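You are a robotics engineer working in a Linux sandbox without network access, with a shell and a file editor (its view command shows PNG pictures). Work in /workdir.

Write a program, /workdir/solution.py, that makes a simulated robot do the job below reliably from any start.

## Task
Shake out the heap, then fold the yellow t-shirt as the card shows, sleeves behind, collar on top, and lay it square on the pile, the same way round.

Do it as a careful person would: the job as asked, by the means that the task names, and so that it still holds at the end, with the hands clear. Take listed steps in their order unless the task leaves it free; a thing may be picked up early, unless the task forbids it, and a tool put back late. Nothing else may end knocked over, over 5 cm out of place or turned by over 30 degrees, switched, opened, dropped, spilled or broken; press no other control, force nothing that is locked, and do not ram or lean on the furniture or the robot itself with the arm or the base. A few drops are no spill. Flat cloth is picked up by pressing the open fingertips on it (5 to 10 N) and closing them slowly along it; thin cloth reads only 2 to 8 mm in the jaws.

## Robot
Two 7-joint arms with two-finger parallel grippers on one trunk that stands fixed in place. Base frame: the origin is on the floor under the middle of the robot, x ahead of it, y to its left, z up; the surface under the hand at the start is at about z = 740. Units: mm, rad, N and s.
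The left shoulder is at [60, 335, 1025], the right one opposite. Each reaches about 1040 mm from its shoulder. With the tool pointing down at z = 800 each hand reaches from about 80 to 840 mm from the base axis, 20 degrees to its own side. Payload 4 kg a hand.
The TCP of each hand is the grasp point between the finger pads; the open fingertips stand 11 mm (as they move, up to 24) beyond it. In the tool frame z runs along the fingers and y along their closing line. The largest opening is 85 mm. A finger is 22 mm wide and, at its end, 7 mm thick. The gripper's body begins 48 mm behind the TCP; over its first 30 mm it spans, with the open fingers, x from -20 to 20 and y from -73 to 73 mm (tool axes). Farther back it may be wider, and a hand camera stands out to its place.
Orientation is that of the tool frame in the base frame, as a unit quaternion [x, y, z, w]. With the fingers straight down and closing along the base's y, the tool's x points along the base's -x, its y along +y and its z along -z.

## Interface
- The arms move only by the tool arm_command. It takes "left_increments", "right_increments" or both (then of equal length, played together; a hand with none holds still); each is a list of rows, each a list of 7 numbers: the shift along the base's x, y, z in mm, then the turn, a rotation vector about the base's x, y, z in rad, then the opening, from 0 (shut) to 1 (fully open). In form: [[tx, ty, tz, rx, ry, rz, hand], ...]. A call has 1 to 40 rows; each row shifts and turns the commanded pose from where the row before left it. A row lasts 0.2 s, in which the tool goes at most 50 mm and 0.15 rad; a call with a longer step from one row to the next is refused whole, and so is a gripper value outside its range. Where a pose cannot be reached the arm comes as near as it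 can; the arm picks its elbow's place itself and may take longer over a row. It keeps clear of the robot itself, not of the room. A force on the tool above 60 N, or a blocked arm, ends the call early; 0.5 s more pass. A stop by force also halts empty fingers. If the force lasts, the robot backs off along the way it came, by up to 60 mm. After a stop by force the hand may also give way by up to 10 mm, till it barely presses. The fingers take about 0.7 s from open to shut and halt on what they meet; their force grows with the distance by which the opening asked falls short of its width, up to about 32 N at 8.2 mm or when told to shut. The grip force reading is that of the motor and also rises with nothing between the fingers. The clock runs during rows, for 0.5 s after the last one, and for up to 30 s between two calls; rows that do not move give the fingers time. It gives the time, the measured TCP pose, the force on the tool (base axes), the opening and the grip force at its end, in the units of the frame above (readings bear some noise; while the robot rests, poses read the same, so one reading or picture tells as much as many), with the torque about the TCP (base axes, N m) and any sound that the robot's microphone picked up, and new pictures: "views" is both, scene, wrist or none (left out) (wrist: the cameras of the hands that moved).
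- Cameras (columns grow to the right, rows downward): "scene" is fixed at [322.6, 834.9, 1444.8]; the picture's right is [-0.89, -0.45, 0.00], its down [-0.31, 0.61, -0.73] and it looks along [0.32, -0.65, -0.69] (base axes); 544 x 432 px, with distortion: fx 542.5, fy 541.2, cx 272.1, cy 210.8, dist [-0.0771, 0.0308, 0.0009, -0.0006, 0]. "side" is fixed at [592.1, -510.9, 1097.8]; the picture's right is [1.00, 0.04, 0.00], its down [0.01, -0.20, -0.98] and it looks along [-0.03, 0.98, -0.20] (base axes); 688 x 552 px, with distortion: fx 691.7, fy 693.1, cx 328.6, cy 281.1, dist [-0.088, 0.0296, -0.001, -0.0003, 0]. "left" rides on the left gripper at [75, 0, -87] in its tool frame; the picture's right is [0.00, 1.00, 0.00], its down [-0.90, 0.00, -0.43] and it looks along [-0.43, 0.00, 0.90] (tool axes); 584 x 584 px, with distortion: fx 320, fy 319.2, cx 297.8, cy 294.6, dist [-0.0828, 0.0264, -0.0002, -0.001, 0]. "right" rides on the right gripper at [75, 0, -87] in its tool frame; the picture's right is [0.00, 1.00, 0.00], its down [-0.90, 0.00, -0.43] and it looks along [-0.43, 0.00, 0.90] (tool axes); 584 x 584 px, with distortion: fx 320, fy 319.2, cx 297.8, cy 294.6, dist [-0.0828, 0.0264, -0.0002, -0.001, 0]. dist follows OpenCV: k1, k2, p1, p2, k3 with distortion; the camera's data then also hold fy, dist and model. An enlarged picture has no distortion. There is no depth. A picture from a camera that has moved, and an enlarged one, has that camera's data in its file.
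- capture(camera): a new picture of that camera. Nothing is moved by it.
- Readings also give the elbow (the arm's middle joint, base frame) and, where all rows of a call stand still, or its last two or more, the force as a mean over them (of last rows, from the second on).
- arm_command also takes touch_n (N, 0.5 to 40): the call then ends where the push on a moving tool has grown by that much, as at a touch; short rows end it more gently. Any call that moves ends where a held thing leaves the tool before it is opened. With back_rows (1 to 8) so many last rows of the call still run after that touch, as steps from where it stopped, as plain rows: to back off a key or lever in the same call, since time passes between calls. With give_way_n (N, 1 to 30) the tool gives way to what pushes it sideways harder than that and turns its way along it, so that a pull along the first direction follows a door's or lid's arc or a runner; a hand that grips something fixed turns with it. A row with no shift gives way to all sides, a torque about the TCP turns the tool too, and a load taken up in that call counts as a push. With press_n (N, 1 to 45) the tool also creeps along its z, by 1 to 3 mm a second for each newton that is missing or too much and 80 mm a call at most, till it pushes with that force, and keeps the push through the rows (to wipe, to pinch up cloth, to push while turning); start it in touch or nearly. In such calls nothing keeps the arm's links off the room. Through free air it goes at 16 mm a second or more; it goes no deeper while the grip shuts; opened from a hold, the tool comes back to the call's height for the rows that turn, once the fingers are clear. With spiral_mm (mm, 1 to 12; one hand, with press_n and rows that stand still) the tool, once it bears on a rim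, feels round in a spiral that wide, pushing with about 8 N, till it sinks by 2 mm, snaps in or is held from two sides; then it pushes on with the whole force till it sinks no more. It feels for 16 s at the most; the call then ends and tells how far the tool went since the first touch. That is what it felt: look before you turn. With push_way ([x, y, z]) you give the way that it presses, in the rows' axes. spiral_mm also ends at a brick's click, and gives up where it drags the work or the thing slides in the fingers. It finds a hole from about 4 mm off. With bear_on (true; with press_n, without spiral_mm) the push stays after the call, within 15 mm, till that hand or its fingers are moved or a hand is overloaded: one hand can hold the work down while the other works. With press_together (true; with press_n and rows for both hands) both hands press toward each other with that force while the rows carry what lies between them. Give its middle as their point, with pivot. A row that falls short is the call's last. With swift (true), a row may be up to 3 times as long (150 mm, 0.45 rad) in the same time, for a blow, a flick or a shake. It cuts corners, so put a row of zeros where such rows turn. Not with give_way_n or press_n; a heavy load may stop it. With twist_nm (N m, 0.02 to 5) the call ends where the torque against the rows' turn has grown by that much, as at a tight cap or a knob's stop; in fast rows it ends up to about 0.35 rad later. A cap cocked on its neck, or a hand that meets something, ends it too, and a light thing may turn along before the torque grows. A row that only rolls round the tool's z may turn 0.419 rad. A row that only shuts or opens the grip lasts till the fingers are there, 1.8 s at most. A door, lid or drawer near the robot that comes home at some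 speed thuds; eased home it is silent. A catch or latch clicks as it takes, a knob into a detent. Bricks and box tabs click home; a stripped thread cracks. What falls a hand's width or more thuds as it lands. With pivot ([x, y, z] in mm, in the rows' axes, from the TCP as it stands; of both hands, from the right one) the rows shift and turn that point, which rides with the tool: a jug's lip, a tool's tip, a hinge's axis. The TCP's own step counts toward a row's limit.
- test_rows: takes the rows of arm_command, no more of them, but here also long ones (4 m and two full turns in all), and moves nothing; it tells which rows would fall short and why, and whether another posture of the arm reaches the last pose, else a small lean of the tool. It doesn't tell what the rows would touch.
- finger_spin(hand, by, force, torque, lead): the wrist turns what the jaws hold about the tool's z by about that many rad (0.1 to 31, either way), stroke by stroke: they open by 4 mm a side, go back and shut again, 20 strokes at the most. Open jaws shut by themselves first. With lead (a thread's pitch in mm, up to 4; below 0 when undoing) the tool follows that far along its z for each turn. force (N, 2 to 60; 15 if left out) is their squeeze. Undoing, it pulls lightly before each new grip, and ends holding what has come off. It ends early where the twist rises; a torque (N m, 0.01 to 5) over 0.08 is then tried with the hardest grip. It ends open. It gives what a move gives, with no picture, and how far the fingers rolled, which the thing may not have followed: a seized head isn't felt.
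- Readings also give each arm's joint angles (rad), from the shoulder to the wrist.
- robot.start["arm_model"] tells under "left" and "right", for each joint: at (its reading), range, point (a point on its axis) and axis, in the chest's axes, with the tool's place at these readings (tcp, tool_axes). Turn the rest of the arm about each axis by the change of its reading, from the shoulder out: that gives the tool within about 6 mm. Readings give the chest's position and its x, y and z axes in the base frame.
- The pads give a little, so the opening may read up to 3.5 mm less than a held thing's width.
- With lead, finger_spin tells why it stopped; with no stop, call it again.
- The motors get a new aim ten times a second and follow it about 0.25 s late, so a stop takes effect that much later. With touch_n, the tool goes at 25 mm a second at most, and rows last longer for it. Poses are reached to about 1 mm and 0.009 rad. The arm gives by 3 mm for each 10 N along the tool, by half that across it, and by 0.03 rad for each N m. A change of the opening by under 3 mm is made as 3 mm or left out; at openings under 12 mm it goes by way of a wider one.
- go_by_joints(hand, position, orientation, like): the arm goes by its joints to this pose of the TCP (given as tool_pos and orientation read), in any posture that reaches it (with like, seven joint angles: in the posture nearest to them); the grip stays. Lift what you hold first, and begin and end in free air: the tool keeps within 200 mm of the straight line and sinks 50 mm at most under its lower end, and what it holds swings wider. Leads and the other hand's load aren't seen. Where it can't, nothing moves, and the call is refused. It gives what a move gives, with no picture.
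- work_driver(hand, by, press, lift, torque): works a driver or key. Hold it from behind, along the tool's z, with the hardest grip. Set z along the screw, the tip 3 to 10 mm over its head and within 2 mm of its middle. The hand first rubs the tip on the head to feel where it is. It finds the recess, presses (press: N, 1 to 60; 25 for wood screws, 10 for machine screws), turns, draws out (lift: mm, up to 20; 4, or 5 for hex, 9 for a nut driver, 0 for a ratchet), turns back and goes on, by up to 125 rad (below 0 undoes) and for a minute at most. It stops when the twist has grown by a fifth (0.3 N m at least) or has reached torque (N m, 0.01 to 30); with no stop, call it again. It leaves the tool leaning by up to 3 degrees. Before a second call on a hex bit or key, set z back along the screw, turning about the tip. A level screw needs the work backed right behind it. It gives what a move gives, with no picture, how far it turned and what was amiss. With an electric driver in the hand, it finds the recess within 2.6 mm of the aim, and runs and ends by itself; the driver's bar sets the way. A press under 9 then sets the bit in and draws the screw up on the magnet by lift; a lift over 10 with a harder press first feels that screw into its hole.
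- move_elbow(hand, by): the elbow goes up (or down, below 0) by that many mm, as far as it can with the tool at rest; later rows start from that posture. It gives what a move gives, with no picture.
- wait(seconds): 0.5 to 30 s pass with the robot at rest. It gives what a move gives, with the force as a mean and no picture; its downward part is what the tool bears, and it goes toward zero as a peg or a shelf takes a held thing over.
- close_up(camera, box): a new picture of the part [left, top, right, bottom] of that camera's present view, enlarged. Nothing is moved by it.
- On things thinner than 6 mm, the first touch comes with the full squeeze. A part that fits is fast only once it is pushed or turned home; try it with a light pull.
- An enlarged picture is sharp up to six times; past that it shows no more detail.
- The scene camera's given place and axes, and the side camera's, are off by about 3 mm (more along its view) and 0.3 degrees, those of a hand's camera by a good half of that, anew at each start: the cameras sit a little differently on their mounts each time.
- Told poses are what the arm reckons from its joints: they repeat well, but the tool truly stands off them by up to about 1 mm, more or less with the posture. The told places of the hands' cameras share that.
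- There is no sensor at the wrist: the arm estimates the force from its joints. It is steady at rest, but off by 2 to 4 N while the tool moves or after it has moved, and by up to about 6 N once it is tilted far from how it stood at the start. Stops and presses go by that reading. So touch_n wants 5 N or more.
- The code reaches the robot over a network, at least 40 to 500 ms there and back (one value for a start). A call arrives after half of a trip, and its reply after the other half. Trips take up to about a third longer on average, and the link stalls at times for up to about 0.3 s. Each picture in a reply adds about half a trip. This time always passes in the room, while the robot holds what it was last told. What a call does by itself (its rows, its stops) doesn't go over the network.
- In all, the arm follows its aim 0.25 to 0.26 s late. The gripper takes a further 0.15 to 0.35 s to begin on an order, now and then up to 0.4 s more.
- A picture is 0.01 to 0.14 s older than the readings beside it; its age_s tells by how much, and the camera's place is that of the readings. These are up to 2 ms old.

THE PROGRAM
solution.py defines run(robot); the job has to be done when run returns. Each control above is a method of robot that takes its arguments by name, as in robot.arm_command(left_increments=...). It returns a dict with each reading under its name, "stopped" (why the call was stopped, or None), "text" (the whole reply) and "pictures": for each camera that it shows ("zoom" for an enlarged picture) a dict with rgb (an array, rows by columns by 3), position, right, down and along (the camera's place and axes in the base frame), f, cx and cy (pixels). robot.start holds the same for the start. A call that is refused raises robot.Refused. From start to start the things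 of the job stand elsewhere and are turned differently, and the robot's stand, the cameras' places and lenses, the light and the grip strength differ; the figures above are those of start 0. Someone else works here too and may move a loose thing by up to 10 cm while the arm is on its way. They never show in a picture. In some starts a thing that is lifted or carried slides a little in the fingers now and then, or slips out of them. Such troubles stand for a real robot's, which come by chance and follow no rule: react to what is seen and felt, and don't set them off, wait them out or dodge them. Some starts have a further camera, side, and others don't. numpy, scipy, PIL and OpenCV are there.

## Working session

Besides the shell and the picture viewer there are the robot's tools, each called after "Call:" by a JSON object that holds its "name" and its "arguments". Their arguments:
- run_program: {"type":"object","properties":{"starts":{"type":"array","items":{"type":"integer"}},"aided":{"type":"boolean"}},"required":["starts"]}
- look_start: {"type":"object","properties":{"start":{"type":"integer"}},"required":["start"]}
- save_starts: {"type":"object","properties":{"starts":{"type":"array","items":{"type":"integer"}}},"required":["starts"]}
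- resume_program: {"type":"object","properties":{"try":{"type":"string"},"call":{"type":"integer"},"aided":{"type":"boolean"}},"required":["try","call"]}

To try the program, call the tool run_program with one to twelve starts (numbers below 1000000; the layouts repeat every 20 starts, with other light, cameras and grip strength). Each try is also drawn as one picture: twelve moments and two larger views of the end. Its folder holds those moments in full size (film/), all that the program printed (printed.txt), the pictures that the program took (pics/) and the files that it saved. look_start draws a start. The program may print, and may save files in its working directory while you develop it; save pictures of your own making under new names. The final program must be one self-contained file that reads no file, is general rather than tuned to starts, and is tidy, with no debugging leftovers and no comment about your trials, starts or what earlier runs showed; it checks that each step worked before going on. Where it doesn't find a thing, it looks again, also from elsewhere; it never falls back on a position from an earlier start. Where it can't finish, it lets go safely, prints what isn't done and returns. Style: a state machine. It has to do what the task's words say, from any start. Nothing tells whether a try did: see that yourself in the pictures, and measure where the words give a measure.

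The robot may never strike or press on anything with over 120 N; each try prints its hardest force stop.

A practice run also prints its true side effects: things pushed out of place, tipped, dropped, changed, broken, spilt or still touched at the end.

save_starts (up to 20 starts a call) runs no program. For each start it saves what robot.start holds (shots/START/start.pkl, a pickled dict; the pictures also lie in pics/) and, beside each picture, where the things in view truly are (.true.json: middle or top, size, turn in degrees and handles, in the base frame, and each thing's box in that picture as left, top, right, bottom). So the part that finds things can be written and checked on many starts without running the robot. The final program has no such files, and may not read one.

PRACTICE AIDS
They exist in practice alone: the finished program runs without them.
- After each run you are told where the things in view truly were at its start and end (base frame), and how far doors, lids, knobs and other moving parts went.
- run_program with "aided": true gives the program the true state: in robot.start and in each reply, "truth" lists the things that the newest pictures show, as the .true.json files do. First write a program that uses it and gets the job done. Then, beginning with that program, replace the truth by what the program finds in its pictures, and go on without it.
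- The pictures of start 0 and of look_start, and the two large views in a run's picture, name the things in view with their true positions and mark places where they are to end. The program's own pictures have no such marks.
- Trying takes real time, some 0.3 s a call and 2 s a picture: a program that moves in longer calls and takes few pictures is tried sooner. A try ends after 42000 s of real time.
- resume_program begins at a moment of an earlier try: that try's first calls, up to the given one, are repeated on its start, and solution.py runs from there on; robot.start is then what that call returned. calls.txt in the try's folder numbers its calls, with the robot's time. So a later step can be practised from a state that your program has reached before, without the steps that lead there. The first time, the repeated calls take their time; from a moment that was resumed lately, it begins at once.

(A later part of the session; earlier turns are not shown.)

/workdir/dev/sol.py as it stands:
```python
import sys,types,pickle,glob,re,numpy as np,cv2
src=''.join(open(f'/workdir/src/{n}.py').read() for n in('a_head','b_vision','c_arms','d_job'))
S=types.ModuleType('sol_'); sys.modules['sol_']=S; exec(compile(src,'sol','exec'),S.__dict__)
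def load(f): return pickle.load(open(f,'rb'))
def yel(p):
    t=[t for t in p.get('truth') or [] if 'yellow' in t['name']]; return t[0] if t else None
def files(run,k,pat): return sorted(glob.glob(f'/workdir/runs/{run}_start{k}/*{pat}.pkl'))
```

```bash
cd /workdir; cat src/c_arms.py; cat dev/build.sh; cat dev/exp_base.py; cat dev/exp11.py
```

```text
# -------------------------------------------------------------------- arms
# A pose is [x, y, z, yaw, lean x, lean y] of the shut fingertips. The hand's camera stands
# on the side of the yaw, the jaws close across it, and the fingers point toward the lean.

SHOULDERS = {"left": np.array([60.0, 335.0, 1025.0]), "right": np.array([60.0, -335.0, 1025.0])}
UPPER_ARM, FOREARM, WRIST_TO_TIP = 420.8, 314.4, 331.5
USUAL_POSTURES = {"left": [0.0, 0.5, 0.0, 1.3, 0.0, 1.4, 0.0], "right": [0.6, 0.5, 0.0, 1.3, 0.0, 1.4, 0.0]}
TCP_TO_TIP = 22.0
FULL_OPENING = 85.0


class Trouble(Exception):
    """A step didn't go as meant; the hands may still hold cloth."""


class Missed(Trouble):
    """A pinch caught too little; the shirt still lies where it did."""


class Slipped(Trouble):
    """Cloth left a hand before it was opened."""


def pose(point, z, yaw, lean=(0.0, 0.0)):
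    return np.array([point[0], point[1], z, yaw, lean[0], lean[1]], float)


def shifted(target, sideways=(0.0, 0.0), up=0.0):
    return target + pose(sideways, up, 0.0)


def tilt_of(lean):
    return Rotation.from_rotvec([lean[1], -lean[0], 0.0], degrees=True)


def rotation_of(target):
    return tilt_of(target[4:]) * Rotation.from_euler("ZX", [target[3], 180], degrees=True)


def bearing(hand, point):
    return heading(point[:2] - SHOULDERS[hand][:2])


def reachable(hand, target):
    tilt = math.radians(norm(target[4:]))
    fingers = np.append(unit(heading(target[4:])) * math.sin(tilt), -math.cos(tilt))
    arm = target[:3] - WRIST_TO_TIP * fingers - SHOULDERS[hand]
    length = norm(arm)
    if not 270 < length < 717:
        return False
    line = arm / length
    upward = UP - line * line[2]
    along = (length ** 2 + UPPER_ARM ** 2 - FOREARM ** 2) / (2 * length)
    elbow = along * line + upward / norm(upward) * math.sqrt(max(UPPER_ARM ** 2 - along ** 2, 0))
    return (arm - elbow) @ fingers / FOREARM > math.cos(1.98)


def within_reach(hand, target):
    """The pose, leaning away from the shoulder as much more as the arm needs."""
    outward = unit(bearing(hand, target))
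    for extra in range(80):
        candidate = target + pose((0, 0), 0, 0, outward * extra)
        if reachable(hand, candidate):
            return candidate
    return target


def pinch_pose(hand, point, level, yaw, lean=0.0):
    """The reachable pose nearest to that yaw and lean with both fingertips equally low."""
    options = itertools.product(range(-60, 61, 3), range(-30, 67, 2))
    for turn, tilt in sorted(options, key=lambda o: abs(o[0]) + 0.5 * abs(o[1] - lean)):
        candidate = pose(point, level, yaw + turn, unit(yaw + turn) * tilt)
        if abs(yaw + turn - bearing(hand, point)) < 165 and reachable(hand, shifted(candidate, up=8)):
            return candidate
    raise Trouble(f"the {hand} hand can't reach {np.round(point)}")


def finger_length(opening):
    """How far the fingertips stand beyond the TCP; they swing forward as they close."""
    return math.sqrt(57.1 ** 2 - (opening / 2 - 5.4) ** 2) - 32.4


@dataclass
class Way:
    """Poses that hands go to together, in steps of at most that length."""
    poses: dict
    step: float = 45.0
    opening: float = None


class Arms:
    PRESS = 7.0

    def __init__(self, robot):
        self.robot = robot
        self.reading = robot.start
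        self.opening = {hand: min(robot.start[hand + "_grip_width"], FULL_OPENING) for hand in HANDS}
        self.pose = {}
        self.misses = 0
        self.read_poses(HANDS)

    def measured(self, hand):
        rotation = Rotation.from_quat(self.reading[hand + "_orientation"])
        fingers = rotation.apply(UP)
        tip = np.array(self.reading[hand + "_tool_pos"]) + TCP_TO_TIP * fingers
        lean = unit(heading(fingers)) * math.degrees(math.acos(np.clip(-fingers[2], -1, 1)))
        yaw = heading((tilt_of(lean).inv() * rotation).apply([1, 0, 0]))
        if hand in self.pose:
            near = self.pose[hand][3]
        else:
            roll = math.degrees(self.reading[hand + "_joint angles"][6])
            near = bearing(hand, tip) + (-roll if hand == "left" else roll)
        return pose(tip, tip[2], near + wrap(yaw - near), lean)

    def read_poses(self, hands):
        self.pose.update({hand: self.measured(hand) for hand in hands})

    def send(self, rows, **options):
        for first in range(0, len(next(iter(rows.values()))), 40):
            self.reading = self.robot.arm_command(
                **{hand + "_increments": rows[hand][first:first + 40] for hand in rows}, **options)
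            if self.reading["stopped"]:
                self.read_poses(rows)
                slipped = "left the tool" in self.reading["text"]
                raise (Slipped if slipped else Trouble)(str(self.reading["stopped"]))

    def rows_to(self, hand, target, count):
        poses = np.linspace(self.pose[hand], target, count + 1)
        rotations = [rotation_of(p) for p in poses]
        places = [p[:3] - TCP_TO_TIP * r.apply(UP) for p, r in zip(poses, rotations)]
        return np.array([[*(places[i + 1] - places[i]), *(rotations[i + 1] * rotations[i].inv()).as_rotvec()]
                         for i in range(count)])

    def move(self, *ways, swift=False):
        """Go these ways one after another; tells whether the hands got there."""
        rows = {hand: [] for hand in HANDS if any(hand in way.poses for way in ways)}
        limits = np.array([49.5, 0.147]) * (3 if swift else 1)
        for way in ways:
            targets = {hand: way.poses.get(hand, self.pose[hand]) for hand in rows}
            farthest = max(norm(targets[hand][:3] - self.pose[hand][:3]) for hand in rows)
            count = max(math.ceil(farthest / way.step), 1)
            while True:
                parts = {hand: self.rows_to(hand, targets[hand], count) for hand in rows}
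                sizes = np.linalg.norm(np.vstack(list(parts.values())).reshape(-1, 2, 3), axis=2)
                excess = (sizes / limits).max()
                if excess <= 1:
                    break
                count = max(count + 1, int(count * excess))
            for hand in rows:
                if way.opening is not None and hand in way.poses:
                    self.opening[hand] = way.opening
                rows[hand] += [[*map(float, row), self.opening[hand] / FULL_OPENING] for row in parts[hand]]
                self.pose[hand] = np.array(targets[hand], float)
        self.send(rows, **({"swift": True} if swift else {}))
        if self.shortfall(rows) > 14:
            self.reading = self.robot.wait(seconds=0.6)
            short = self.shortfall(rows)
            self.read_poses(rows)
            return short < 20
        return True

    def shortfall(self, hands):
        return max(norm(self.measured(hand)[:3] - self.pose[hand][:3]) for hand in hands)

    def carry(self, *ways, swift=False):
        """Move with cloth in both hands."""
        if not self.move(*ways, swift=swift):
            raise Trouble("a hand couldn't follow its way")
        self.check_hold(HANDS)

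    def unwind(self):
        """In free air, bring back an arm whose shoulder or wrist has bent through to its other side."""
        for hand in HANDS:
            joints = self.reading[hand + "_joint angles"]
            if min(joints[1], joints[5]) < 0:
                with contextlib.suppress(self.robot.Refused):
                    self.reading = self.robot.go_by_joints(
                        hand=hand, position=list(self.reading[hand + "_tool_pos"]),
                        orientation=list(self.reading[hand + "_orientation"]), like=USUAL_POSTURES[hand])
                self.read_poses([hand])

    def offset(self, hands, sideways=(0.0, 0.0), up=0.0):
        return {hand: within_reach(hand, shifted(self.pose[hand], sideways, up)) for hand in hands}

    def holds(self, hand):
        return self.opening[hand] == 0 and self.reading[hand + "_grip_width"] > 1.0

    def check_hold(self, hands):
        for hand in hands:
            if not self.holds(hand):
                raise Slipped(f"the {hand} hand holds no cloth")

    def tension(self):
        line = self.pose["left"][:3] - self.pose["right"][:3]
        pull = np.subtract(self.reading["right_wrist_force"], self.reading["left_wrist_force"])
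        return float(pull @ line) / norm(line) / 2

    def pinch(self, targets, opening, clearance=100.0, thickness=1.0):
        """Press the open fingertips on the cloth and shut them on at least that thickness."""
        def above(height):
            poses = {}
            for hand, target in targets.items():
                tilt = math.radians(norm(target[4:]))
                lowest = (finger_length(opening) - TCP_TO_TIP) * math.cos(tilt) + 9 * math.sin(tilt)
                poses[hand] = shifted(target, up=height + lowest)
            return poses

        high = {hand: within_reach(hand, target) for hand, target in above(clearance).items()}
        if not self.move(Way(high, opening=opening), Way(above(30)), Way(above(7), step=12)):
            self.misses += 1
            raise Missed("a hand didn't get to the cloth")
        still = [0.0] * 6
        rows = [still + [opening / FULL_OPENING]] * 5 + [still + [0.0]] * 2
        self.opening.update(dict.fromkeys(targets, 0.0))
        self.send(dict.fromkeys(targets, rows), press_n=self.PRESS, push_way=[0, 0, -1])
        self.read_poses(targets)
        for hand in targets:
            if self.reading[hand + "_grip_width"] <= thickness:
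                self.misses += 1
                self.let_go(targets, opening)
                raise Missed(f"the {hand} hand caught too little cloth")
        self.misses = 0

    def let_go(self, hands, opening, sweep=(0.0, 0.0), rise=0.0):
        """Open, brush the pinched edge flat with a low sweep, and lift clear."""
        self.move(Way(self.offset(hands), opening=opening),
                  Way(self.offset(hands, sweep, rise), step=12),
                  Way(self.offset(hands, sweep, rise + 25), step=25),
                  Way(self.offset(hands, sweep, rise + 100)))

    def picture(self, hand, points=None):
        """A picture from that hand's camera, enlarged on those points if any are given."""
        picture = self.robot.capture(camera=hand)["pictures"][hand]
        if points is not None:
            pixels = project(picture, points)
            side = picture["rgb"].shape[0] - 1
            size = min(np.ptp(pixels, axis=0).max(), side)
            corner = np.clip((pixels.min(0) + pixels.max(0) - size) / 2, 0, side - size)
            box = [int(v) for v in (*corner, *(corner + size))]
            picture = self.robot.close_up(camera=hand, box=box)["pictures"]["zoom"]
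        return picture


#!/bin/bash
cd /workdir; cat src/a_head.py src/b_vision.py src/c_arms.py src/d_job.py > ${OUT:-solution.py}
if [ -n "$1" ]; then cat dev/exp_base.py dev/$1.py >> ${OUT:-solution.py}; fi


# ======== development layer (not part of the final program)
import time, pickle, sys, traceback
_T0=time.time(); _LOG=open('log.txt','w')
def say(*a): print(*a,file=_LOG,flush=True)
PILES= {0: (511.0, -29.0, -2.0), 1: (505.0, -7.0, 11.0), 2: (613.0, -4.0, 10.0), 3: (615.0, -6.0, -17.0), 4: (536.0, -6.0, -7.0), 5: (559.0, -3.0, 3.0), 6: (596.0, -9.0, 17.0), 7: (606.0, -1.0, 24.0), 8: (575.0, -2.0, -9.0), 9: (626.0, -36.0, 3.0), 10: (632.0, -5.0, 14.0), 11: (600.0, -15.0, 16.0), 12: (507.0, -3.0, 5.0), 13: (526.0, -3.0, 15.0), 14: (575.0, -8.0, -20.0), 15: (593.0, -19.0, 15.0), 16: (594.0, -1.0, -8.0), 17: (609.0, -15.0, 2.0), 18: (607.0, -14.0, 7.0), 19: (552.0, -5.0, -7.0)}
def which(p): return min(PILES,key=lambda k:norm(np.subtract(PILES[k],(*p.origin,p.angle))*[1,1,2]))
def _where():
    f=sys._getframe(2); names=[]
    while f:
        n=f.f_code.co_name
        if n not in('send','move','run','attempt','carry_edge','carry','next_fold','<genexpr>','<listcomp>','<module>','picture','run_exp') and 'self' in f.f_locals and type(f.f_locals['self']).__name__ in('Job','Arms','Exp') and n not in names: names.append(n)
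        f=f.f_back
    return '.'.join(names[::-1])
class Spy:
    def __init__(s,r): s.r=r; s.start=r.start; s.Refused=r.Refused; s.n=0; s.calls=0; s.last=r.start; s.job=None
    def __getattr__(s,n): return getattr(s.r,n)
    def arm_command(s,**kw):
        l=s.last=s.r.arm_command(**kw); s.calls+=1
        def tip(h):
            z=Rotation.from_quat(l[h+'_orientation']).apply(UP); return np.round(np.array(l[h+'_tool_pos'])+22*z).astype(int).tolist()
        say(f"[{_where()}] #{s.calls} t={l['time_s']:.0f} real={time.time()-_T0:.0f}",*[f"{h[0]}:{tip(h)} F{np.round(l[h+'_wrist_force']).astype(int).tolist()} w{l[h+'_grip_width']:.1f} g{l[h+'_grip_force']:.0f} J{np.round(l[h+'_joint angles'],1).tolist()}".replace(', ',',') for h in HANDS if h+'_increments' in kw])
        if s.job is not None and 'press_n' not in kw:
            for h in HANDS:
                if h+'_increments' in kw and len(kw[h+'_increments'])<40:
                    P=s.job.arms.pose[h]; e=norm(np.array(tip(h))-P[:3]); a=(Rotation.from_quat(l[h+'_orientation'])*rotation_of(P).inv()).magnitude()
                    if e>11 or a>.06: say('     ! off',h,round(e),round(a,2),np.round(P).astype(int).tolist(),l[h+'_joint angles'])
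        for ln in l['text'].split('\n'):
            if ln and not ln.startswith(('time_s','left_','right_','chest','left joints','right joints')): say('     >',ln[:300])
        return l
    def go_by_joints(s,**kw):
        say('     go_by_joints',kw['hand'],s.last[kw['hand']+'_joint angles']); l=s.last=s.r.go_by_joints(**kw); s.calls+=1; say('       ->',l[kw['hand']+'_joint angles'],l[kw['hand']+'_tool_pos'],l['stopped']); return l
    def wait(s,seconds): s.calls+=1; say('     wait'); return s.r.wait(seconds=seconds)
    def keep(s,r,key,name):
        s.n+=1; s.calls+=1; nm=f'{s.n:02d}_{name}'
        with open(nm+'.pkl','wb') as f: pickle.dump({**r['pictures'][key],'truth':r.get('truth')},f)
        for t in r.get('truth') or []:
            if 'yellow' in t['name'] and key=='zoom' and 'survey' not in name: say('     truth',nm,{k:(np.round(v).astype(int).tolist() if isinstance(v,list) else v) for k,v in t.items() if k in('top_z','own_corners','neck','lies_open','corners')})
        return r
    def capture(s,camera): return s.keep(s.r.capture(camera=camera),camera,_where().split('.')[0]+'_'+camera)
    def close_up(s,camera,box): return s.keep(s.r.close_up(camera=camera,box=box),'zoom',_where().split('.')[0]+'_'+camera+'zoom')
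def rr(f): return None if f is None else (np.round(f.origin).astype(int).tolist(),round(float(f.angle),1))+((round(f.length),round(f.width)) if isinstance(f,Box) else ())


RA,RB,RC=(56,36,34,0),(30,32,26,0),(40,38,32,-4)
VAR={ # layout: overrides
 2:dict(PILE_RELEASE=RA,AGAIN=1),
 4:dict(PILE_RELEASE=RB,AGAIN=1),
 7:dict(PILE_RELEASE=RC),
 0:dict(PILE_RELEASE=RB),
 3:dict(PILE_RELEASE=RC,AGAIN=1),
 14:dict(PILE_RELEASE=RB),
 15:dict(PILE_RELEASE=RA),
 6:dict(PILE_RELEASE=RA),
 10:dict(PILE_RELEASE=RB,AGAIN=1),
 13:dict(PILE_RELEASE=RC,AGAIN=1),
 16:dict(PILE_RELEASE=RA,AGAIN=1),
 17:dict(PILE_RELEASE=RC),
}
class Exp(Job):
    AGAIN=0
    MAX_VISITS={State.SHAKE:3,State.SPREAD:4,State.FOLD_SLEEVE:5,State.FOLD_CORNER:5,State.TURN_OVER:3}
    def __init__(self,robot):
        Job.__init__(self,robot); A=self.arms; p0,l0=A.pinch,A.let_go
        def pinch(t,o,**kw):
            say('     targets',{h:np.round(v).astype(int).tolist() for h,v in t.items()}); return p0(t,o,**kw)
        def let_go(*a,**kw):
            if self.visits[State.TURN_OVER]: self.snap('side','left','right')
            return l0(*a,**kw)
        A.pinch,A.let_go=pinch,let_go
    def snap(self,*cams):
        for c in cams:
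            try: self.robot.capture(camera=c)
            except self.robot.Refused: pass
    def edges(self): return self.cloth.sides(self.top,np.arange(20.,421,40)).round().astype(int).T.tolist()
    def survey(self):
        s=Job.survey(self); k=which(self.pile); v=VAR.get(k,{}); say('     layout',k,v)
        for a,b in v.items(): setattr(self,a,b)
        say('     pile',rr(self.pile),round(self.pile_top,1),'edge',self.edge,'place',rr(self.flat_place())); return s
    def assess(self):
        if self.visits[State.FOLD_HEM]: self.look(); raise GiveUp('exp end')
        s=Job.assess(self); say('     assess',s.name,'hem',rr(self.hem),'face_up',self.face_up,'top',rr(self.top))
        return s
    def fold_sleeve(self):
        say('     sleeve',self.side,self.edges()); return Job.fold_sleeve(self)
    def fold_corner(self):
        say('     corner',self.side,'top',rr(self.top),self.edges()); return Job.fold_corner(self)
    def fold_hem(self):
        say('     strip top',rr(self.top),self.edges())
        s=Job.fold_hem(self); say('     packet',rr(self.cloth.box(self.top.angle))); return s
    def inspect(self):
        say('     pile',rr(self.pile),round(self.pile_top,1))
        s=Job.inspect(self); self.view_pile(self.pile.origin+[0,-90])
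        if self.visits[State.LAY_AGAIN]: return State.DONE
        return State.LAY_AGAIN if self.AGAIN else s
_nk=Cloth.neckline
def _neckline(self,frame):
    v=_nk(self,frame); say('     neckline',round(v,2),round(frame.angle)); return v
Cloth.neckline=_neckline
def run(robot):
    j=Exp(Spy(robot)); j.robot.job=j
    try: j.run()
    except Exception: say(traceback.format_exc()); print('CRASH',traceback.format_exc()[-60:])
```

```bash
cd /workdir; ls runs | tail -30; ls runs/015_start102; cat dev/t_len.py; cat dev/t_fin.py; cat dev/w.py
```

```text
013_start73
013_start74
013_start75
013_start76
013_start77
013_start79
014_start80
014_start81
014_start82
014_start84
014_start85
014_start87
014_start88
014_start89
014_start91
014_start92
014_start98
014_start99
015_start100
015_start102
015_start103
015_start104
015_start106
015_start107
015_start110
015_start113
015_start114
015_start115
015_start116
015_start117
04_survey_rightzoom.pkl
06_survey_rightzoom.pkl
09_assess_leftzoom.pkl
12_assess_leftzoom.pkl
15_assess_leftzoom.pkl
18_fold_sleeve_leftzoom.pkl
21_fold_sleeve_leftzoom.pkl
24_fold_corner_leftzoom.pkl
27_fold_corner_leftzoom.pkl
30_fold_hem_leftzoom.pkl
33_turn_over_rightzoom.pkl
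35_turn_over_rightzoom.pkl
calls.txt
log.txt
printed.txt
solution.py
import sys; sys.path.insert(0,'/workdir/dev')
from sol import *
exec(re.search(r'PILES=.*',open('/workdir/dev/exp_base.py').read()).group(0))
R=[]
for run,H in(('014',218),('015',213)):
  for d in sorted(glob.glob(f'/workdir/runs/{run}_start*')):
    k=int(d.split('start')[1]); log=open(d+'/log.txt').read(); m=list(re.finditer(r'strip top \(\[(\d+), (\d+)\], ([-\d.]+)\).*\n\s+targets (.*)',log))
    if not m: continue
    x,y,a=map(float,m[-1].groups()[:3]); F=S.Frame(np.array([x,y]),a); T=eval(m[-1].group(4)); g=np.array(F.local(np.array([T['left'][:2],T['right'][:2]]))).T
    pk=re.search(r'packet \(\[(\d+), (\d+)\], ([-\d.]+), (\d+), (\d+)',log); fold=F.local(np.array([float(pk[1]),float(pk[2])]))[0]+float(pk[4])/2
    x,y,a=PILES[k%20]; P=S.Frame(np.array([x,y]),a); L=lambda q:np.round(np.array(P.local(np.array(q)[...,:2])).T).astype(int)
    pr=re.findall(r'On the pile: (.*)',open(d+'/printed.txt').read()); ts=re.findall(r'truth \d+_inspect_rightzoom (.*)',log)
    for j,t in enumerate(ts[::2][:2]):
        t=eval(t); c=np.array(sorted(L(t['corners']).tolist())); near=c[:2,0].mean(); n=L(t['neck']); own=L(t['own_corners']); e=g[:,0].mean()+13
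        if j==0: R.append((e-H,H,n[0]-near,own[:2,0].mean()-near,fold-H))
        print(k,'AB'[k%20 not in(0,2,3,4,7,8,12,14,15)],f'edge {e:.0f} half {e-H:.0f} fold {fold:.0f} | near {near:.0f} neck-near {n[0]-near:.0f} hem-near {(own[:2,0]-near).round()} neck y {n[1]} top {t["top_z"]}',c.tolist(),pr[j][:34] if j<len(pr) else '')
R=np.array(R); A=np.c_[R[:,0]-222,R[:,1]-215,R[:,0]*0+1]
for c in(2,3):
    w=np.linalg.lstsq(A,R[:,c],rcond=None)[0]; print(w,np.std(A@w-R[:,c]))
# final shirt against the pile, in the blue shirt's true frame
import sys; sys.path.insert(0,'/workdir/dev')
from sol import *
exec(re.search(r'PILES=.*',open('/workdir/dev/exp_base.py').read()).group(0))
run,ks=sys.argv[1:3]; idx=int(sys.argv[3]) if len(sys.argv)>3 else 0
for k in ks.split(','):
    fs=files(run,k,'inspect_rightzoom')
    if not fs: print(k,'none'); continue
    p=load(fs[idx]); x,y,a=PILES[int(k)%20]; F=S.Frame(np.array([x,y]),a); t=yel(p)
    c=S.Plan(p,810).shirt(); b=c.box(a); e=c.sides(F,np.arange(-90.,91,30)).round().astype(int); al,ac=F.local(c.outline)
    print(k,f'box {b.width:.0f}x{b.length:.0f} at',np.round(F.local(b.origin)).astype(int),f'turn {S.wrap(b.angle-a):.0f} fill {c.area/b.width/b.length:.2f}','ends',round(al.min()),round(al.max()),'R',-e[:,0],'L',e[:,1])
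    if t:
        L=lambda q:np.round(np.array(F.local(np.array(q)[...,:2])).T).astype(int).tolist()
        print('     centre',L(t['centre']),'corners',sorted(L(t['corners'])),'neck',L(t['neck']),'own',L(t['own_corners']),t['top_z'])
# python3 dev/w.py RUN ks pattern:index:z[,pattern:index:z..] out cols halfx halfy scale  -> views centred on the yellow cloth
import sys,glob,pickle; sys.path.insert(0,'/workdir/dev'); import ov,numpy as np,cv2
a=sys.argv; run,ks,pats,out,cols=a[1:6]; hx,hy,s=int(a[6]),int(a[7]),float(a[8]); ims=[]
for k in ks.split(','):
    for pt in pats.split(','):
        p,i,z=pt.split(':'); fs=sorted(glob.glob(f'/workdir/runs/{run}_start{k}/*{p}.pkl')); i=int(i); z=float(z)
        if not -len(fs)<=i<len(fs): ims.append(np.zeros((10,10,3),np.uint8)); continue
        P=pickle.load(open(fs[i],'rb')); im=ov.ortho(P,250,900,-250,750,.25,z).astype(float); r,g,b=np.moveaxis(im,-1,0)
        m=((g-b)/np.maximum(r-b,10)>.68)&((r-b)/np.maximum(r,20)>.4)&(r>40); m=cv2.morphologyEx(m.astype(np.uint8),cv2.MORPH_OPEN,np.ones((3,3)))
        q=np.argwhere(m); c=(q.min(0)+q.max(0))/2 if len(q) else np.array([80,90]); cx,cy=int(900-c[0]*4),int(750-c[1]*4)
        ims.append(ov.view(fs[i],(cx-hx,cx+hx,cy-hy,cy+hy),s,z))
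ov.grid(ims,int(cols),out)
```

```bash
cd /workdir; df -h . | tail -1; du -sh runs; ls runs | cut -d_ -f1 | uniq -c; for k in 102 104 106 113; do echo == $k; grep -E "truth|strip top|packet|targets" runs/015_start$k/log.txt | tail -9 | cut -c1-330; done; cat dev/sol.py
```

```text
/dev/vda        252G  5.5G   76G   7% /
2.9G	runs
      1 002
      6 003
     12 004
     12 005
     12 006
      1 007
      1 008
     12 009
     12 011
     12 012
     12 013
     12 014
     12 015
== 102
     truth 35_turn_over_rightzoom {'corners': [[570, 426, 750], [347, 450, 742], [319, 316, 739], [527, 255, 765]], 'top_z': 779.0, 'own_corners': [[334, 406, 739], [341, 363, 731], [483, 399, 753], [442, 310, 755]], 'lies_open': 0.27, 'neck': [385, 386, 741]}
     targets {'left': [548, 397, 748, 75, -4, -15], 'right': [523, 289, 748, 75, 5, 19]}
     truth 40_inspect_rightzoom {'corners': [[714, -80, 801], [678, 96, 812], [479, 52, 827], [519, -115, 822]], 'top_z': 835.0, 'own_corners': [[697, 42, 815], [714, -37, 807], [574, 29, 813], [609, -61, 805]], 'lies_open': 0.27, 'neck': [672, 25, 819]}
     truth 42_inspect_rightzoom {'corners': [[714, -80, 801], [678, 96, 812], [479, 52, 827], [519, -115, 822]], 'top_z': 835.0, 'own_corners': [[697, 42, 815], [714, -37, 807], [574, 29, 813], [609, -61, 805]], 'lies_open': 0.27, 'neck': [672, 25, 819]}
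     targets {'left': [486, 24, 809, 104, 4, -16], 'right': [510, -83, 809, 104, -5, 19]}
     truth 47_look_on_pile_rightzoom {'corners': [[718, -100, 802], [702, 80, 812], [487, 54, 790], [515, -115, 814]], 'top_z': 826.0, 'own_corners': [[714, 24, 816], [722, -56, 807], [585, 25, 813], [612, -69, 806]], 'lies_open': 0.28, 'neck': [681, 9, 817]}
     targets {'left': [502, 28, 809, 97, 2, -16], 'right': [512, -82, 809, 97, -2, 20]}
     truth 52_inspect_rightzoom {'corners': [[734, -99, 804], [686, 93, 805], [519, 57, 819], [522, -114, 814]], 'top_z': 846.0, 'own_corners': [[652, 18, 797], [734, -56, 810], [609, 27, 812], [684, 92, 788]], 'lies_open': 0.28, 'neck': [698, -18, 826]}
     truth 54_inspect_rightzoom {'corners': [[734, -99, 804], [686, 93, 805], [519, 57, 819], [522, -114, 814]], 'top_z': 846.0, 'own_corners': [[652, 18, 797], [734, -56, 810], [609, 27, 812], [684, 92, 788]], 'lies_open': 0.28, 'neck': [698, -18, 826]}
== 104
     packet ([398, 343], -2.0, 184, 190)
     truth 34_turn_over_rightzoom {'corners': [[484, 435, 751], [306, 437, 713], [287, 262, 721], [480, 257, 757]], 'top_z': 777.0, 'own_corners': [[326, 382, 689], [313, 301, 701], [381, 384, 758], [378, 306, 756]], 'lies_open': 0.23, 'neck': [331, 363, 696]}
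     truth 36_turn_over_rightzoom {'corners': [[484, 435, 751], [306, 437, 713], [287, 262, 721], [480, 257, 757]], 'top_z': 777.0, 'own_corners': [[326, 382, 689], [313, 301, 701], [381, 384, 758], [378, 306, 756]], 'lies_open': 0.23, 'neck': [331, 363, 696]}
     targets {'left': [473, 395, 748, 90, 0, -16], 'right': [468, 285, 748, 90, 0, 20]}
     truth 41_inspect_rightzoom {'corners': [[638, 68, 805], [434, 82, 817], [424, -78, 812], [625, -87, 806]], 'top_z': 838.0, 'own_corners': [[623, 26, 801], [606, -94, 805], [544, 40, 818], [533, -42, 809]], 'lies_open': 0.26, 'neck': [627, 12, 799]}
     truth 43_inspect_rightzoom {'corners': [[638, 68, 805], [434, 82, 817], [424, -78, 812], [625, -87, 806]], 'top_z': 838.0, 'own_corners': [[623, 26, 801], [606, -94, 805], [544, 40, 818], [533, -42, 809]], 'lies_open': 0.26, 'neck': [627, 12, 799]}
     targets {'left': [434, 58, 807, 86, -1, -16], 'right': [428, -52, 807, 86, 2, 20]}
     truth 48_inspect_rightzoom {'corners': [[641, 70, 807], [437, 94, 817], [427, -77, 811], [621, -113, 804]], 'top_z': 834.0, 'own_corners': [[625, 10, 803], [629, -93, 808], [556, 37, 819], [537, -43, 803]], 'lies_open': 0.27, 'neck': [628, 18, 805]}
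     truth 50_inspect_rightzoom {'corners': [[641, 70, 807], [437, 94, 817], [427, -77, 811], [621, -113, 804]], 'top_z': 834.0, 'own_corners': [[625, 10, 803], [629, -93, 808], [556, 37, 819], [537, -43, 803]], 'lies_open': 0.27, 'neck': [628, 18, 805]}
== 106
     strip top ([333, 435], -15.9) [[-90, -91, -91, -92, -90, -91, -91, -88, -85, -82, -74], [91, 92, 92, 90, 90, 91, 91, 90, 87, 79, 72]]
     targets {'left': [755, 372, 743, 74, -2, -8], 'right': [718, 268, 743, 74, 12, 40]}
     truth 31_fold_hem_leftzoom {'corners': [[562, 461, 760], [381, 518, 750], [331, 355, 747], [514, 293, 753]], 'top_z': 790.0, 'own_corners': [[366, 438, 752], [366, 382, 775], [460, 451, 747], [413, 401, 749]], 'lies_open': 0.26, 'neck': [346, 441, 742]}
     packet ([446, 405], -16.5, 221, 184)
     truth 34_turn_over_rightzoom {'corners': [[562, 461, 760], [381, 518, 750], [331, 355, 747], [514, 293, 753]], 'top_z': 790.0, 'own_corners': [[366, 438, 752], [366, 382, 775], [460, 451, 747], [413, 401, 749]], 'lies_open': 0.26, 'neck': [346, 441, 742]}
     truth 36_turn_over_rightzoom {'corners': [[562, 461, 760], [381, 518, 750], [331, 355, 747], [514, 293, 753]], 'top_z': 790.0, 'own_corners': [[366, 438, 752], [366, 382, 775], [460, 451, 747], [413, 401, 749]], 'lies_open': 0.26, 'neck': [346, 441, 742]}
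     targets {'left': [545, 433, 748, 73, -5, -15], 'right': [516, 327, 748, 73, 6, 19]}
     truth 41_inspect_rightzoom {'corners': [[721, -46, 810], [672, 104, 799], [474, 45, 816], [522, -117, 826]], 'top_z': 838.0, 'own_corners': [[656, 49, 797], [663, -21, 797], [588, 40, 822], [635, -18, 823]], 'lies_open': 0.27, 'neck': [701, 29, 797]}
     truth 43_inspect_rightzoom {'corners': [[721, -46, 810], [672, 104, 799], [474, 45, 816], [522, -117, 826]], 'top_z': 838.0, 'own_corners': [[656, 49, 797], [663, -21, 797], [588, 40, 822], [635, -18, 823]], 'lies_open': 0.27, 'neck': [701, 29, 797]}
== 113
     packet ([418, 370], -7.8, 216, 184)
     truth 34_turn_over_rightzoom {'corners': [[524, 444, 762], [338, 468, 744], [303, 295, 750], [510, 270, 750]], 'top_z': 787.0, 'own_corners': [[329, 384, 752], [313, 331, 737], [423, 415, 747], [386, 363, 757]], 'lies_open': 0.25, 'neck': [330, 381, 722]}
     truth 36_turn_over_rightzoom {'corners': [[524, 444, 762], [338, 468, 744], [303, 295, 750], [510, 270, 750]], 'top_z': 787.0, 'own_corners': [[329, 384, 752], [313, 331, 737], [423, 415, 747], [386, 363, 757]], 'lies_open': 0.25, 'neck': [330, 381, 722]}
     targets {'left': [510, 415, 748, 83, -2, -16], 'right': [501, 305, 748, 83, 2, 20]}
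     truth 41_inspect_rightzoom {'corners': [[634, -68, 803], [603, 102, 800], [404, 51, 821], [442, -112, 816]], 'top_z': 837.0, 'own_corners': [[591, 20, 803], [614, -33, 806], [525, 40, 820], [561, -7, 820]], 'lies_open': 0.27, 'neck': [625, 17, 797]}
     truth 43_inspect_rightzoom {'corners': [[634, -68, 803], [603, 102, 800], [404, 51, 821], [442, -112, 816]], 'top_z': 837.0, 'own_corners': [[591, 20, 803], [614, -33, 806], [525, 40, 820], [561, -7, 820]], 'lies_open': 0.27, 'neck': [625, 17, 797]}
     targets {'left': [410, 26, 805, 103, 4, -16], 'right': [438, -81, 805, 103, -4, 20]}
     truth 48_inspect_rightzoom {'corners': [[637, -62, 813], [586, 118, 807], [396, 47, 814], [448, -113, 809]], 'top_z': 834.0, 'own_corners': [[590, 19, 811], [626, -21, 802], [522, 48, 820], [567, 11, 817]], 'lies_open': 0.27, 'neck': [616, 33, 797]}
     truth 50_inspect_rightzoom {'corners': [[637, -62, 813], [586, 118, 807], [396, 47, 814], [448, -113, 809]], 'top_z': 834.0, 'own_corners': [[590, 19, 811], [626, -21, 802], [522, 48, 820], [567, 11, 817]], 'lies_open': 0.27, 'neck': [616, 33, 797]}
import sys,types,pickle,glob,re,numpy as np,cv2
src=''.join(open(f'/workdir/src/{n}.py').read() for n in('a_head','b_vision','c_arms','d_job'))
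S=types.ModuleType('sol_'); sys.modules['sol_']=S; exec(compile(src,'sol','exec'),S.__dict__)
def load(f): return pickle.load(open(f,'rb'))
def yel(p):
    t=[t for t in p.get('truth') or [] if 'yellow' in t['name']]; return t[0] if t else None
def files(run,k,pat): return sorted(glob.glob(f'/workdir/runs/{run}_start{k}/*{pat}.pkl'))
```

```bash
cd /workdir; python3 dev/t_len.py 2>&1 | cut -c1-220
```

```text
80 A edge 430 half 212 fold 229 | near -106 neck-near 199 hem-near [177. 171.] neck y 10 top 838.0 [[-107, -74], [-105, 75], [86, 91], [103, -63]] 168 x 224, at -2, 4, turn 2; neck 
81 B edge 421 half 203 fold 227 | near -100 neck-near 198 hem-near [166. 178.] neck y -4 top 836.0 [[-100, -90], [-99, 89], [90, 83], [91, -91]] 191 x 222, at -0, 1, turn -2; neck
82 A edge 438 half 220 fold 229 | near -100 neck-near 200 hem-near [176. 150.] neck y 11 top 840.0 [[-105, -78], [-95, 88], [103, 80], [113, -54]] 172 x 229, at 1, 6, turn 1; neck 0
84 A edge 441 half 223 fold 225 | near -105 neck-near 203 hem-near [193. 168.] neck y 16 top 837.0 [[-109, -83], [-101, 93], [88, 93], [102, -52]] 182 x 230, at -5, 10, turn 4; neck
84 A edge 441 half 223 fold 225 | near -108 neck-near 200 hem-near [194. 170.] neck y 16 top 835.0 [[-116, -81], [-101, 93], [83, 95], [98, -50]] 180 x 228, at -9, 9, turn 4; neck 
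85 B edge 426 half 208 fold 225 | near -111 neck-near 208 hem-near [168. 176.] neck y 0 top 831.0 [[-111, -80], [-111, 79], [84, 89], [92, -87]] 176 x 232, at -5, -1, turn 1; neck
87 A edge 432 half 214 fold 223 | near -98 neck-near 200 hem-near [192. 150.] neck y 28 top 840.0 [[-101, -73], [-96, 75], [84, 104], [114, -47]] 182 x 230, at 6, 9, turn 1; neck 0
87 A edge 432 half 214 fold 223 | near -106 neck-near 200 hem-near [198. 154.] neck y 27 top 840.0 [[-107, 73], [-106, -80], [71, 103], [103, -50]] 180 x 227, at -5, 3, turn 7; neck 
88 A edge 445 half 227 fold 224 | near -110 neck-near 192 hem-near [194. 192.] neck y 5 top 832.0 [[-112, 80], [-109, -82], [72, 84], [84, -83]] 189 x 218, at -8, 3, turn -1; neck
89 B edge 434 half 216 fold 226 | near -102 neck-near 212 hem-near [158. 154.] neck y 5 top 840.0 [[-107, -87], [-98, 96], [97, 90], [100, -83]] 197 x 231, at 4, -0, turn -0; neck
91 B edge 436 half 218 fold 231 | near -100 neck-near 202 hem-near [178. 168.] neck y 1 top 834.0 [[-103, -80], [-96, 87], [96, 81], [106, -77]] 174 x 230, at 4, -1, turn -1; neck
92 A edge 453 half 235 fold 229 | near -108 neck-near 197 hem-near [192. 184.] neck y -4 top 837.0 [[-112, -86], [-104, 76], [80, 80], [92, -73]] 172 x 219, at -11, 8, turn 4; neck
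92 A edge 453 half 235 fold 229 | near -106 neck-near 194 hem-near [190. 180.] neck y -5 top 836.0 [[-115, -85], [-96, 79], [80, 80], [92, -73]] 175 x 219, at -11, 7, turn 3; neck
98 B edge 434 half 216 fold 222 | near -100 neck-near 214 hem-near [180. 164.] neck y -11 top 834.0 [[-109, -91], [-91, 92], [96, 85], [110, -90]] 188 x 234, at 5, -4, turn -2; neck
99 B edge 431 half 213 fold 217 | near -100 neck-near 207 hem-near [166. 172.] neck y -7 top 841.0 [[-101, -93], [-99, 92], [96, 81], [98, -85]] 188 x 236, at 1, -1, turn -1; neck
100 A edge 445 half 232 fold 215 | near -112 neck-near 188 hem-near [210. 206.] neck y 15 top 833.0 [[-113, 80], [-112, -93], [88, 65], [91, -76]] 179 x 221, at -8, -2, turn 2; neck
102 A edge 450 half 237 fold 211 | near -117 neck-near 180 hem-near [208. 211.] neck y 18 top 835.0 [[-122, 78], [-112, -93], [81, 87], [86, -92]] 190 x 222, at -14, 1, turn 1; neck
102 A edge 450 half 237 fold 211 | near -96 neck-near 176 hem-near [138. 206.] neck y -29 top 846.0 [[-109, -93], [-82, 76], [89, 83], [103, -115]] 217 x 226, at 7, 5, turn -6; neck 
103 A edge 451 half 238 fold 218 | near -110 neck-near 192 hem-near [198. 196.] neck y 0 top 836.0 [[-113, -92], [-106, 86], [79, -105], [85, 73]] 193 x 220, at -10, -5, turn -2; ne
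103 A edge 451 half 238 fold 218 | near -108 neck-near 190 hem-near [206. 202.] neck y -12 top 838.0 [[-113, -93], [-102, 89], [84, -112], [97, 76]] 202 x 216, at -8, -5, turn -4; nec
104 A edge 449 half 236 fold 214 | near -107 neck-near 195 hem-near [189. 187.] neck y 29 top 838.0 [[-112, 75], [-102, -85], [92, 86], [98, -70]] 191 x 224, at -3, -0, turn 5; neck
104 A edge 449 half 236 fold 214 | near -105 neck-near 193 hem-near [191. 208.] neck y 35 top 834.0 [[-110, 87], [-100, -84], [95, 88], [97, -96]] 203 x 223, at -3, -0, turn 5; neck
106 B edge 433 half 220 fold 227 | near -102 neck-near 214 hem-near [176. 162.] neck y 6 top 838.0 [[-102, -82], [-101, 87], [106, 86], [109, -72]] 183 x 240, at 3, 1, turn 1; neck 0
107 A edge 446 half 233 fold 217 | near -111 neck-near 193 hem-near [199. 201.] neck y -1 top 833.0 [[-113, -85], [-109, 87], [89, -80], [91, 65]] 180 x 219, at -11, -7, turn -2; ne
113 B edge 435 half 222 fold 221 | near -106 neck-near 208 hem-near [176. 184.] neck y -6 top 837.0 [[-109, -84], [-104, 84], [87, -91], [102, 81]] 180 x 232, at -2, -4, turn -3; nec
113 B edge 435 half 222 fold 221 | near -108 neck-near 204 hem-near [176. 200.] neck y 11 top 834.0 [[-113, 82], [-104, -86], [89, 101], [92, -86]] 188 x 228, at -3, 0, turn 3; neck 
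114 A edge 454 half 241 fold 224 | near -102 neck-near 194 hem-near [206. 186.] neck y -5 top 831.0 [[-108, -88], [-95, 83], [81, -103], [101, 70]] 196 x 219, at -2, -7, turn -3; nec
115 A edge 448 half 235 fold 218 | near -108 neck-near 181 hem-near [202. 166.] neck y 7 top 838.0 [[-109, -86], [-107, 85], [71, -70], [89, 61]] 177 x 221, at -12, -1, turn 2; nec
116 B edge 435 half 222 fold 229 | near -107 neck-near 223 hem-near [166. 165.] neck y 6 top 840.0 [[-110, 78], [-104, -91], [103, -84], [111, 77]] 180 x 243, at 2, -3, turn 2; neck 
116 B edge 435 half 222 fold 229 | near -103 neck-near 218 hem-near [183. 165.] neck y 13 top 837.0 [[-106, -84], [-100, 87], [99, 100], [107, -77]] 185 x 241, at 3, 4, turn 3; neck 0
117 B edge 421 half 208 fold 225 | near -108 neck-near 221 hem-near [157. 174.] neck y 1 top 836.0 [[-111, 74], [-105, -91], [98, 89], [108, -89]] 183 x 240, at 3, -6, turn 2; neck 
[ -0.82724579  -1.25877962 202.51231793] 7.933405141894338
[  1.00544272  -0.2746507  179.52122577] 8.848139395103779
```

```bash
cd /workdir; diff src_014/d_job.py src/d_job.py | head -150; for k in 100 102 103 104 107 114 115 106 113 116 117; do echo == $k; grep -E "assess (S|F)|strip top|packet|place" runs/015_start$k/log.txt | cut -c1-200; done
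```

```text
17c17
<     STRAIGHTEN = "draw the shirt square on the pile"
---
>     LAY_AGAIN = "lay the shirt square on the pile"
45c45
<     NUDGE_GRIP = (36.0, 10.0)
---
>     PILE_GRIP = (36.0, 10.0)         # shallow, so as not to catch the shirt below
49c49
<     HALF_WIDTH = {-1: 92.0, 1: 86.0}
---
>     FIRST_HALF_WIDTH, STRIP_WIDTH = 98.0, 181.0
56c56
<     HEM_FOLD, HEM_BEND = 218.0, 15.0
---
>     HEM_FOLD, HEM_BEND, HEM_ASKEW = 213.0, 15.0, 8.0
59,60c59,61
<     PILE_LEAN, PILE_FAR, PILE_DIP, PILE_BOW, PILE_NEAR = 10.0, 150.0, 20.0, 30.0, -121.0
<     PILE_RELEASE = (26.0, 30.0, 4.0)
---
>     PILE_LEAN, PILE_FAR, PILE_DIP, PILE_BOW, PILE_NEAR = 10.0, 150.0, 20.0, 30.0, -119.0
>     PILE_ASIDE = -4.0
>     PILE_RELEASE = (56.0, 36.0, 34.0, 0.0)
77c78
<                  State.STRAIGHTEN: self.straighten}
---
>                  State.LAY_AGAIN: self.lay_again}
446c447,451
<         radius = side * top.local(point)[1] - self.HALF_WIDTH[side] - self.SIDE_GIVE
---
>         half = self.FIRST_HALF_WIDTH
>         if side == SIDES[1]:
>             # The second side makes up the width, as far as the collar stays in the middle.
>             half = np.clip(self.STRIP_WIDTH - np.median(self.reach(-side, UPPER_HALF[:3])), 80, 96)
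>         radius = side * top.local(point)[1] - half - self.SIDE_GIVE
479c484,485
<             place = top.at(2 * self.HEM_FOLD - held_at + self.HEM_BEND, side * (self.STRIP_SPACING / 2 - 1))
---
>             place = top.at(2 * self.HEM_FOLD - held_at + self.HEM_BEND + side * self.HEM_ASKEW / 2,
>                            side * (self.STRIP_SPACING / 2 - 1))
496,497c502,504
<     def take_fold(self, toward_fold, level, grip, thickness=1.0):
<         """Pinch the packet's fold with both hands; tells its middle line and the hands' poses."""
---
>     def lay_on_pile(self, toward_fold, level, grip, thickness=1.0):
>         """Lift the packet by its fold and draw it onto the pile from the far side."""
>         arms = self.arms
501,515c508,513
<         points = sorted(self.cloth.grip_points(axis, inset, self.PACKET_SPACING), key=lambda p: -p[1])
<         targets = {hand: pinch_pose(hand, point, level, wrap(axis.angle, 180) + 90, tilt)
<                    for hand, point, tilt in zip(HANDS, points, self.PACKET_TILTS)}
<         self.arms.pinch(targets, opening, thickness=thickness)
<         return axis, targets
< 
<     def turn_over(self):
<         """Lift the packet by its fold and draw it onto the pile from the far side."""
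<         self.find_pile()
<         arms, pile, level = self.arms, self.pile, TABLE + 8
<         opening, inset = self.PACKET_GRIP
<         axis, targets = self.take_fold(self.top, level, self.PACKET_GRIP, 1.0 if arms.misses else 4.0)
<         left, right = (targets[hand][:2] for hand in HANDS)
<         grip = Frame((left + right) / 2, wrap(axis.angle, 180))
<         tilts = np.array([targets[hand][4:] @ grip.left for hand in HANDS])
---
>         left, right = sorted(self.cloth.grip_points(axis, inset, self.PACKET_SPACING), key=lambda p: -p[1])
>         start = Frame((left + right) / 2, wrap(axis.angle, 180))
>         targets = {hand: pinch_pose(hand, point, level, start.angle + 90, tilt)
>                    for hand, point, tilt in zip(HANDS, (left, right), self.PACKET_TILTS)}
>         arms.pinch(targets, opening, thickness=thickness)
>         tilts = np.array([targets[hand][4:] @ start.left for hand in HANDS])
518,519c516,517
<         hanging = FOLDED_LENGTH + 10 - held
<         high = self.pile_top + hanging + 35
---
>         hanging = FOLDED_LENGTH + 5 - held
>         high = self.pile_top + hanging + 40
531,533c529,533
<         arms.carry(Way(over(grip, -8, level + 37, -1, 0), step=18), Way(over(grip, -50, level + 132, -0.5, 0.5)),
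<                    Way(over(grip, -70, high, 0)), Way(over(pile, self.PILE_FAR, high, 0), step=35))
<         self.hovering()
---
>         pile = Frame(self.pile.at(0, self.PILE_ASIDE), self.pile.angle)
>         collar = -round(axis.ahead @ start.ahead)
>         arms.carry(Way(over(start, 8 * collar, level + 37, collar, 0), step=18),
>                    Way(over(start, 50 * collar, level + 132, collar / 2, 0.5)),
>                    Way(over(start, 70 * collar, high, 0)), Way(over(pile, self.PILE_FAR, high, 0), step=35))
535c535
<         height, sweep, rise = self.PILE_RELEASE
---
>         opening, height, sweep, rise = self.PILE_RELEASE
545,546c545,547
<     def hovering(self):
<         pass
---
>     def turn_over(self):
>         self.find_pile()
>         return self.lay_on_pile(self.top, TABLE + 8, self.PACKET_GRIP, 1.0 if self.arms.misses else 4.0)
563,564c564,565
<         if max(abs(along), abs(across), 2 * abs(turn)) > 8 and self.visits[State.STRAIGHTEN] < 2:
<             return State.STRAIGHTEN
---
>         if max(abs(along), abs(across), 2 * abs(turn)) > 15 and self.visits[State.LAY_AGAIN] < 2:
>             return State.LAY_AGAIN
567,578c568,569
<     def straighten(self):
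<         """Take the shirt by its fold and draw it to the pile's middle."""
<         arms, pile = self.arms, self.pile
<         box = self.cloth.box(pile.angle)
<         grip = self.grip(self.NUDGE_GRIP)
<         _, targets = self.take_fold(Frame(box.origin, box.angle + 180), self.pile_top + 10, grip)
<         goal, turn = Frame(pile.at(7), pile.angle), wrap(pile.angle - box.angle)
<         goals = {hand: pose(goal.at(*box.local(target[:2])), arms.pose[hand][2] + 10, target[3] + turn, target[4:])
<                  for hand, target in targets.items()}
<         arms.move(Way(arms.offset(HANDS, up=10), step=10), Way(goals, step=6), Way(goals))
<         arms.let_go(HANDS, grip[0], pile.ahead * -16, 4)
<         return State.INSPECT
---
>     def lay_again(self):
>         return self.lay_on_pile(self.cloth.box(self.pile.angle + 180), self.pile_top + 10, self.PILE_GRIP)
== 100
     pile ([511, -28], -2.9, 217, 182) 798.6 edge 345.0 place ([748, 332], -6.0)
     assess SHAKE hem None face_up False top None
     assess SPREAD hem ([543, 259], -88.9) face_up False top None
     assess FOLD_SLEEVE hem ([734, 336], -4.9) face_up False top ([301, 379], -5.6)
     strip top ([301, 377], -6.3) [[-82, -88, -89, -88, -87, -86, -86, -86, -85, -82, -78], [78, 88, 89, 88, 86, 86, 86, 83, 82, 77, 73]]
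     packet ([411, 367], -8.1, 210, 182)
== 102
     pile ([609, -3], 9.9, 219, 184) 797.0 edge 344.0 place ([790, 304], -12.0)
     assess SHAKE hem None face_up False top None
     assess SPREAD hem ([597, 296], -77.3) face_up False top None
     assess FOLD_SLEEVE hem ([776, 309], -11.5) face_up False top ([348, 384], -9.9)
     strip top ([349, 389], -12.9) [[-73, -87, -90, -88, -86, -85, -83, -81, -79, -78, -77], [65, 89, 89, 87, 86, 86, 85, 83, 82, 80, 79]]
     packet ([441, 372], -15.9, 236, 184)
== 103
     pile ([616, -7], -16.6, 219, 185) 800.1 edge 346.0 place ([740, 395], -12.0)
     assess SHAKE hem None face_up False top None
     assess SPREAD hem ([568, 296], -83.0) face_up False top None
     assess FOLD_SLEEVE hem ([730, 395], -10.6) face_up False top ([302, 470], -10.0)
     strip top ([302, 472], -11.4) [[-67, -92, -93, -91, -90, -88, -85, -84, -83, -81, -74], [72, 94, 93, 90, 89, 89, 88, 86, 84, 80, 72]]
     packet ([411, 449], -14.0, 213, 191)
== 104
     pile ([532, -6], -7.2, 218, 184) 796.4 edge 347.0 place ([726, 370], 0.0)
     assess SHAKE hem None face_up False top None
     assess SPREAD hem ([574, 294], -81.5) face_up False top None
     assess FOLD_SLEEVE hem ([711, 369], 1.0) face_up False top ([276, 359], 1.4)
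     strip top ([276, 345], 1.3) [[0, -88, -89, -88, -89, -90, -88, -89, -90, -90, -87], [0, 87, 90, 90, 89, 89, 87, 84, 82, 77, 69]]
     packet ([398, 343], -2.0, 184, 190)
== 107
     pile ([605, 1], 24.2, 219, 185) 801.4 edge 350.0 place ([758, 411], -18.0)
     assess SHAKE hem None face_up False top None
     assess SPREAD hem ([573, 297], -81.6) face_up False top None
     assess FOLD_SLEEVE hem ([752, 411], -17.1) face_up False top ([335, 536], -16.4)
     strip top ([335, 535], -18.9) [[-69, -87, -91, -90, -87, -86, -84, -82, -81, -80, -79], [70, 90, 90, 88, 87, 86, 85, 83, 78, 69, 63]]
     packet ([434, 502], -21.0, 226, 182)
== 114
     pile ([579, -9], -20.5, 219, 183) 797.5 edge 349.0 place ([765, 301], -6.0)
     assess SHAKE hem None face_up False top None
     assess SPREAD hem ([569, 299], -84.6) face_up False top None
     assess FOLD_SLEEVE hem ([758, 297], -4.9) face_up False top ([326, 341], -5.9)
     strip top ([325, 338], -7.3) [[-79, -91, -92, -92, -89, -87, -85, -84, -84, -83, -78], [72, 91, 93, 90, 88, 88, 87, 86, 85, 80, 74]]
     packet ([438, 328], -7.3, 222, 193)
== 115
     pile ([591, -19], 14.6, 217, 182) 800.6 edge 345.0 place ([757, 318], -4.0)
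     assess SHAKE hem None face_up False top None
     assess SPREAD hem ([583, 287], -81.9) face_up False top None
     assess FOLD_SLEEVE hem ([745, 318], -3.9) face_up False top ([311, 347], -3.7)
     strip top ([310, 337], -3.6) [[-76, -88, -87, -86, -86, -87, -89, -91, -93, -94, -93], [71, 88, 88, 86, 87, 87, 87, 86, 84, 78, 68]]
     packet ([421, 332], -0.9, 214, 189)
== 106
     pile ([593, -5], 17.1, 218, 182) 799.1 edge 348.0 place ([769, 334], -8.0)
     assess SHAKE hem None face_up False top None
     assess SPREAD hem ([550, 265], -84.7) face_up True top None
     assess FOLD_SLEEVE hem ([757, 337], -12.4) face_up False top ([332, 432], -12.8)
     strip top ([333, 435], -15.9) [[-90, -91, -91, -92, -90, -91, -91, -88, -85, -82, -74], [91, 92, 92, 90, 90, 91, 91, 90, 87, 79, 72]]
     packet ([446, 405], -16.5, 221, 184)
== 113
     pile ([524, 2], 15.1, 218, 184) 795.9 edge 346.0 place ([744, 349], -4.0)
     assess SHAKE hem None face_up False top None
     assess SPREAD hem ([553, 267], -84.4) face_up True top None
     assess FOLD_SLEEVE hem ([739, 348], -3.5) face_up False top ([306, 379], -4.4)
     strip top ([305, 376], -4.9) [[-93, -94, -93, -91, -89, -87, -85, -82, -84, -82, -83], [86, 95, 92, 90, 89, 88, 88, 85, 81, 75, 70]]
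     packet ([418, 370], -7.8, 216, 184)
== 116
     pile ([592, 0], -7.8, 219, 183) 793.5 edge 347.0 place ([775, 326], -10.0)
     assess SHAKE hem None face_up False top None
     assess SPREAD hem ([553, 265], -85.0) face_up True top None
     assess FOLD_SLEEVE hem ([745, 324], -11.5) face_up False top ([318, 403], -10.2)
     strip top ([316, 396], -10.2) [[-86, -89, -90, -89, -89, -88, -90, -90, -87, -80, -64], [87, 91, 90, 88, 90, 89, 90, 90, 89, 89, 87]]
     packet ([434, 375], -8.2, 219, 187)
== 117
     pile ([606, -15], 2.4, 218, 184) 795.4 edge 349.0 place ([753, 328], -4.0)
     assess SHAKE hem None face_up False top None
     assess SPREAD hem ([553, 263], -85.0) face_up True top None
     assess SPREAD hem ([550, 254], -86.9) face_up True top None
     assess FOLD_SLEEVE hem ([735, 330], -6.3) face_up False top ([304, 389], -7.5)
     strip top ([302, 378], -6.5) [[-79, -91, -91, -91, -90, -88, -86, -86, -82, -77, -69], [87, 93, 91, 89, 89, 90, 92, 94, 94, 92, 89]]
     packet ([426, 367], -5.4, 201, 186)
```

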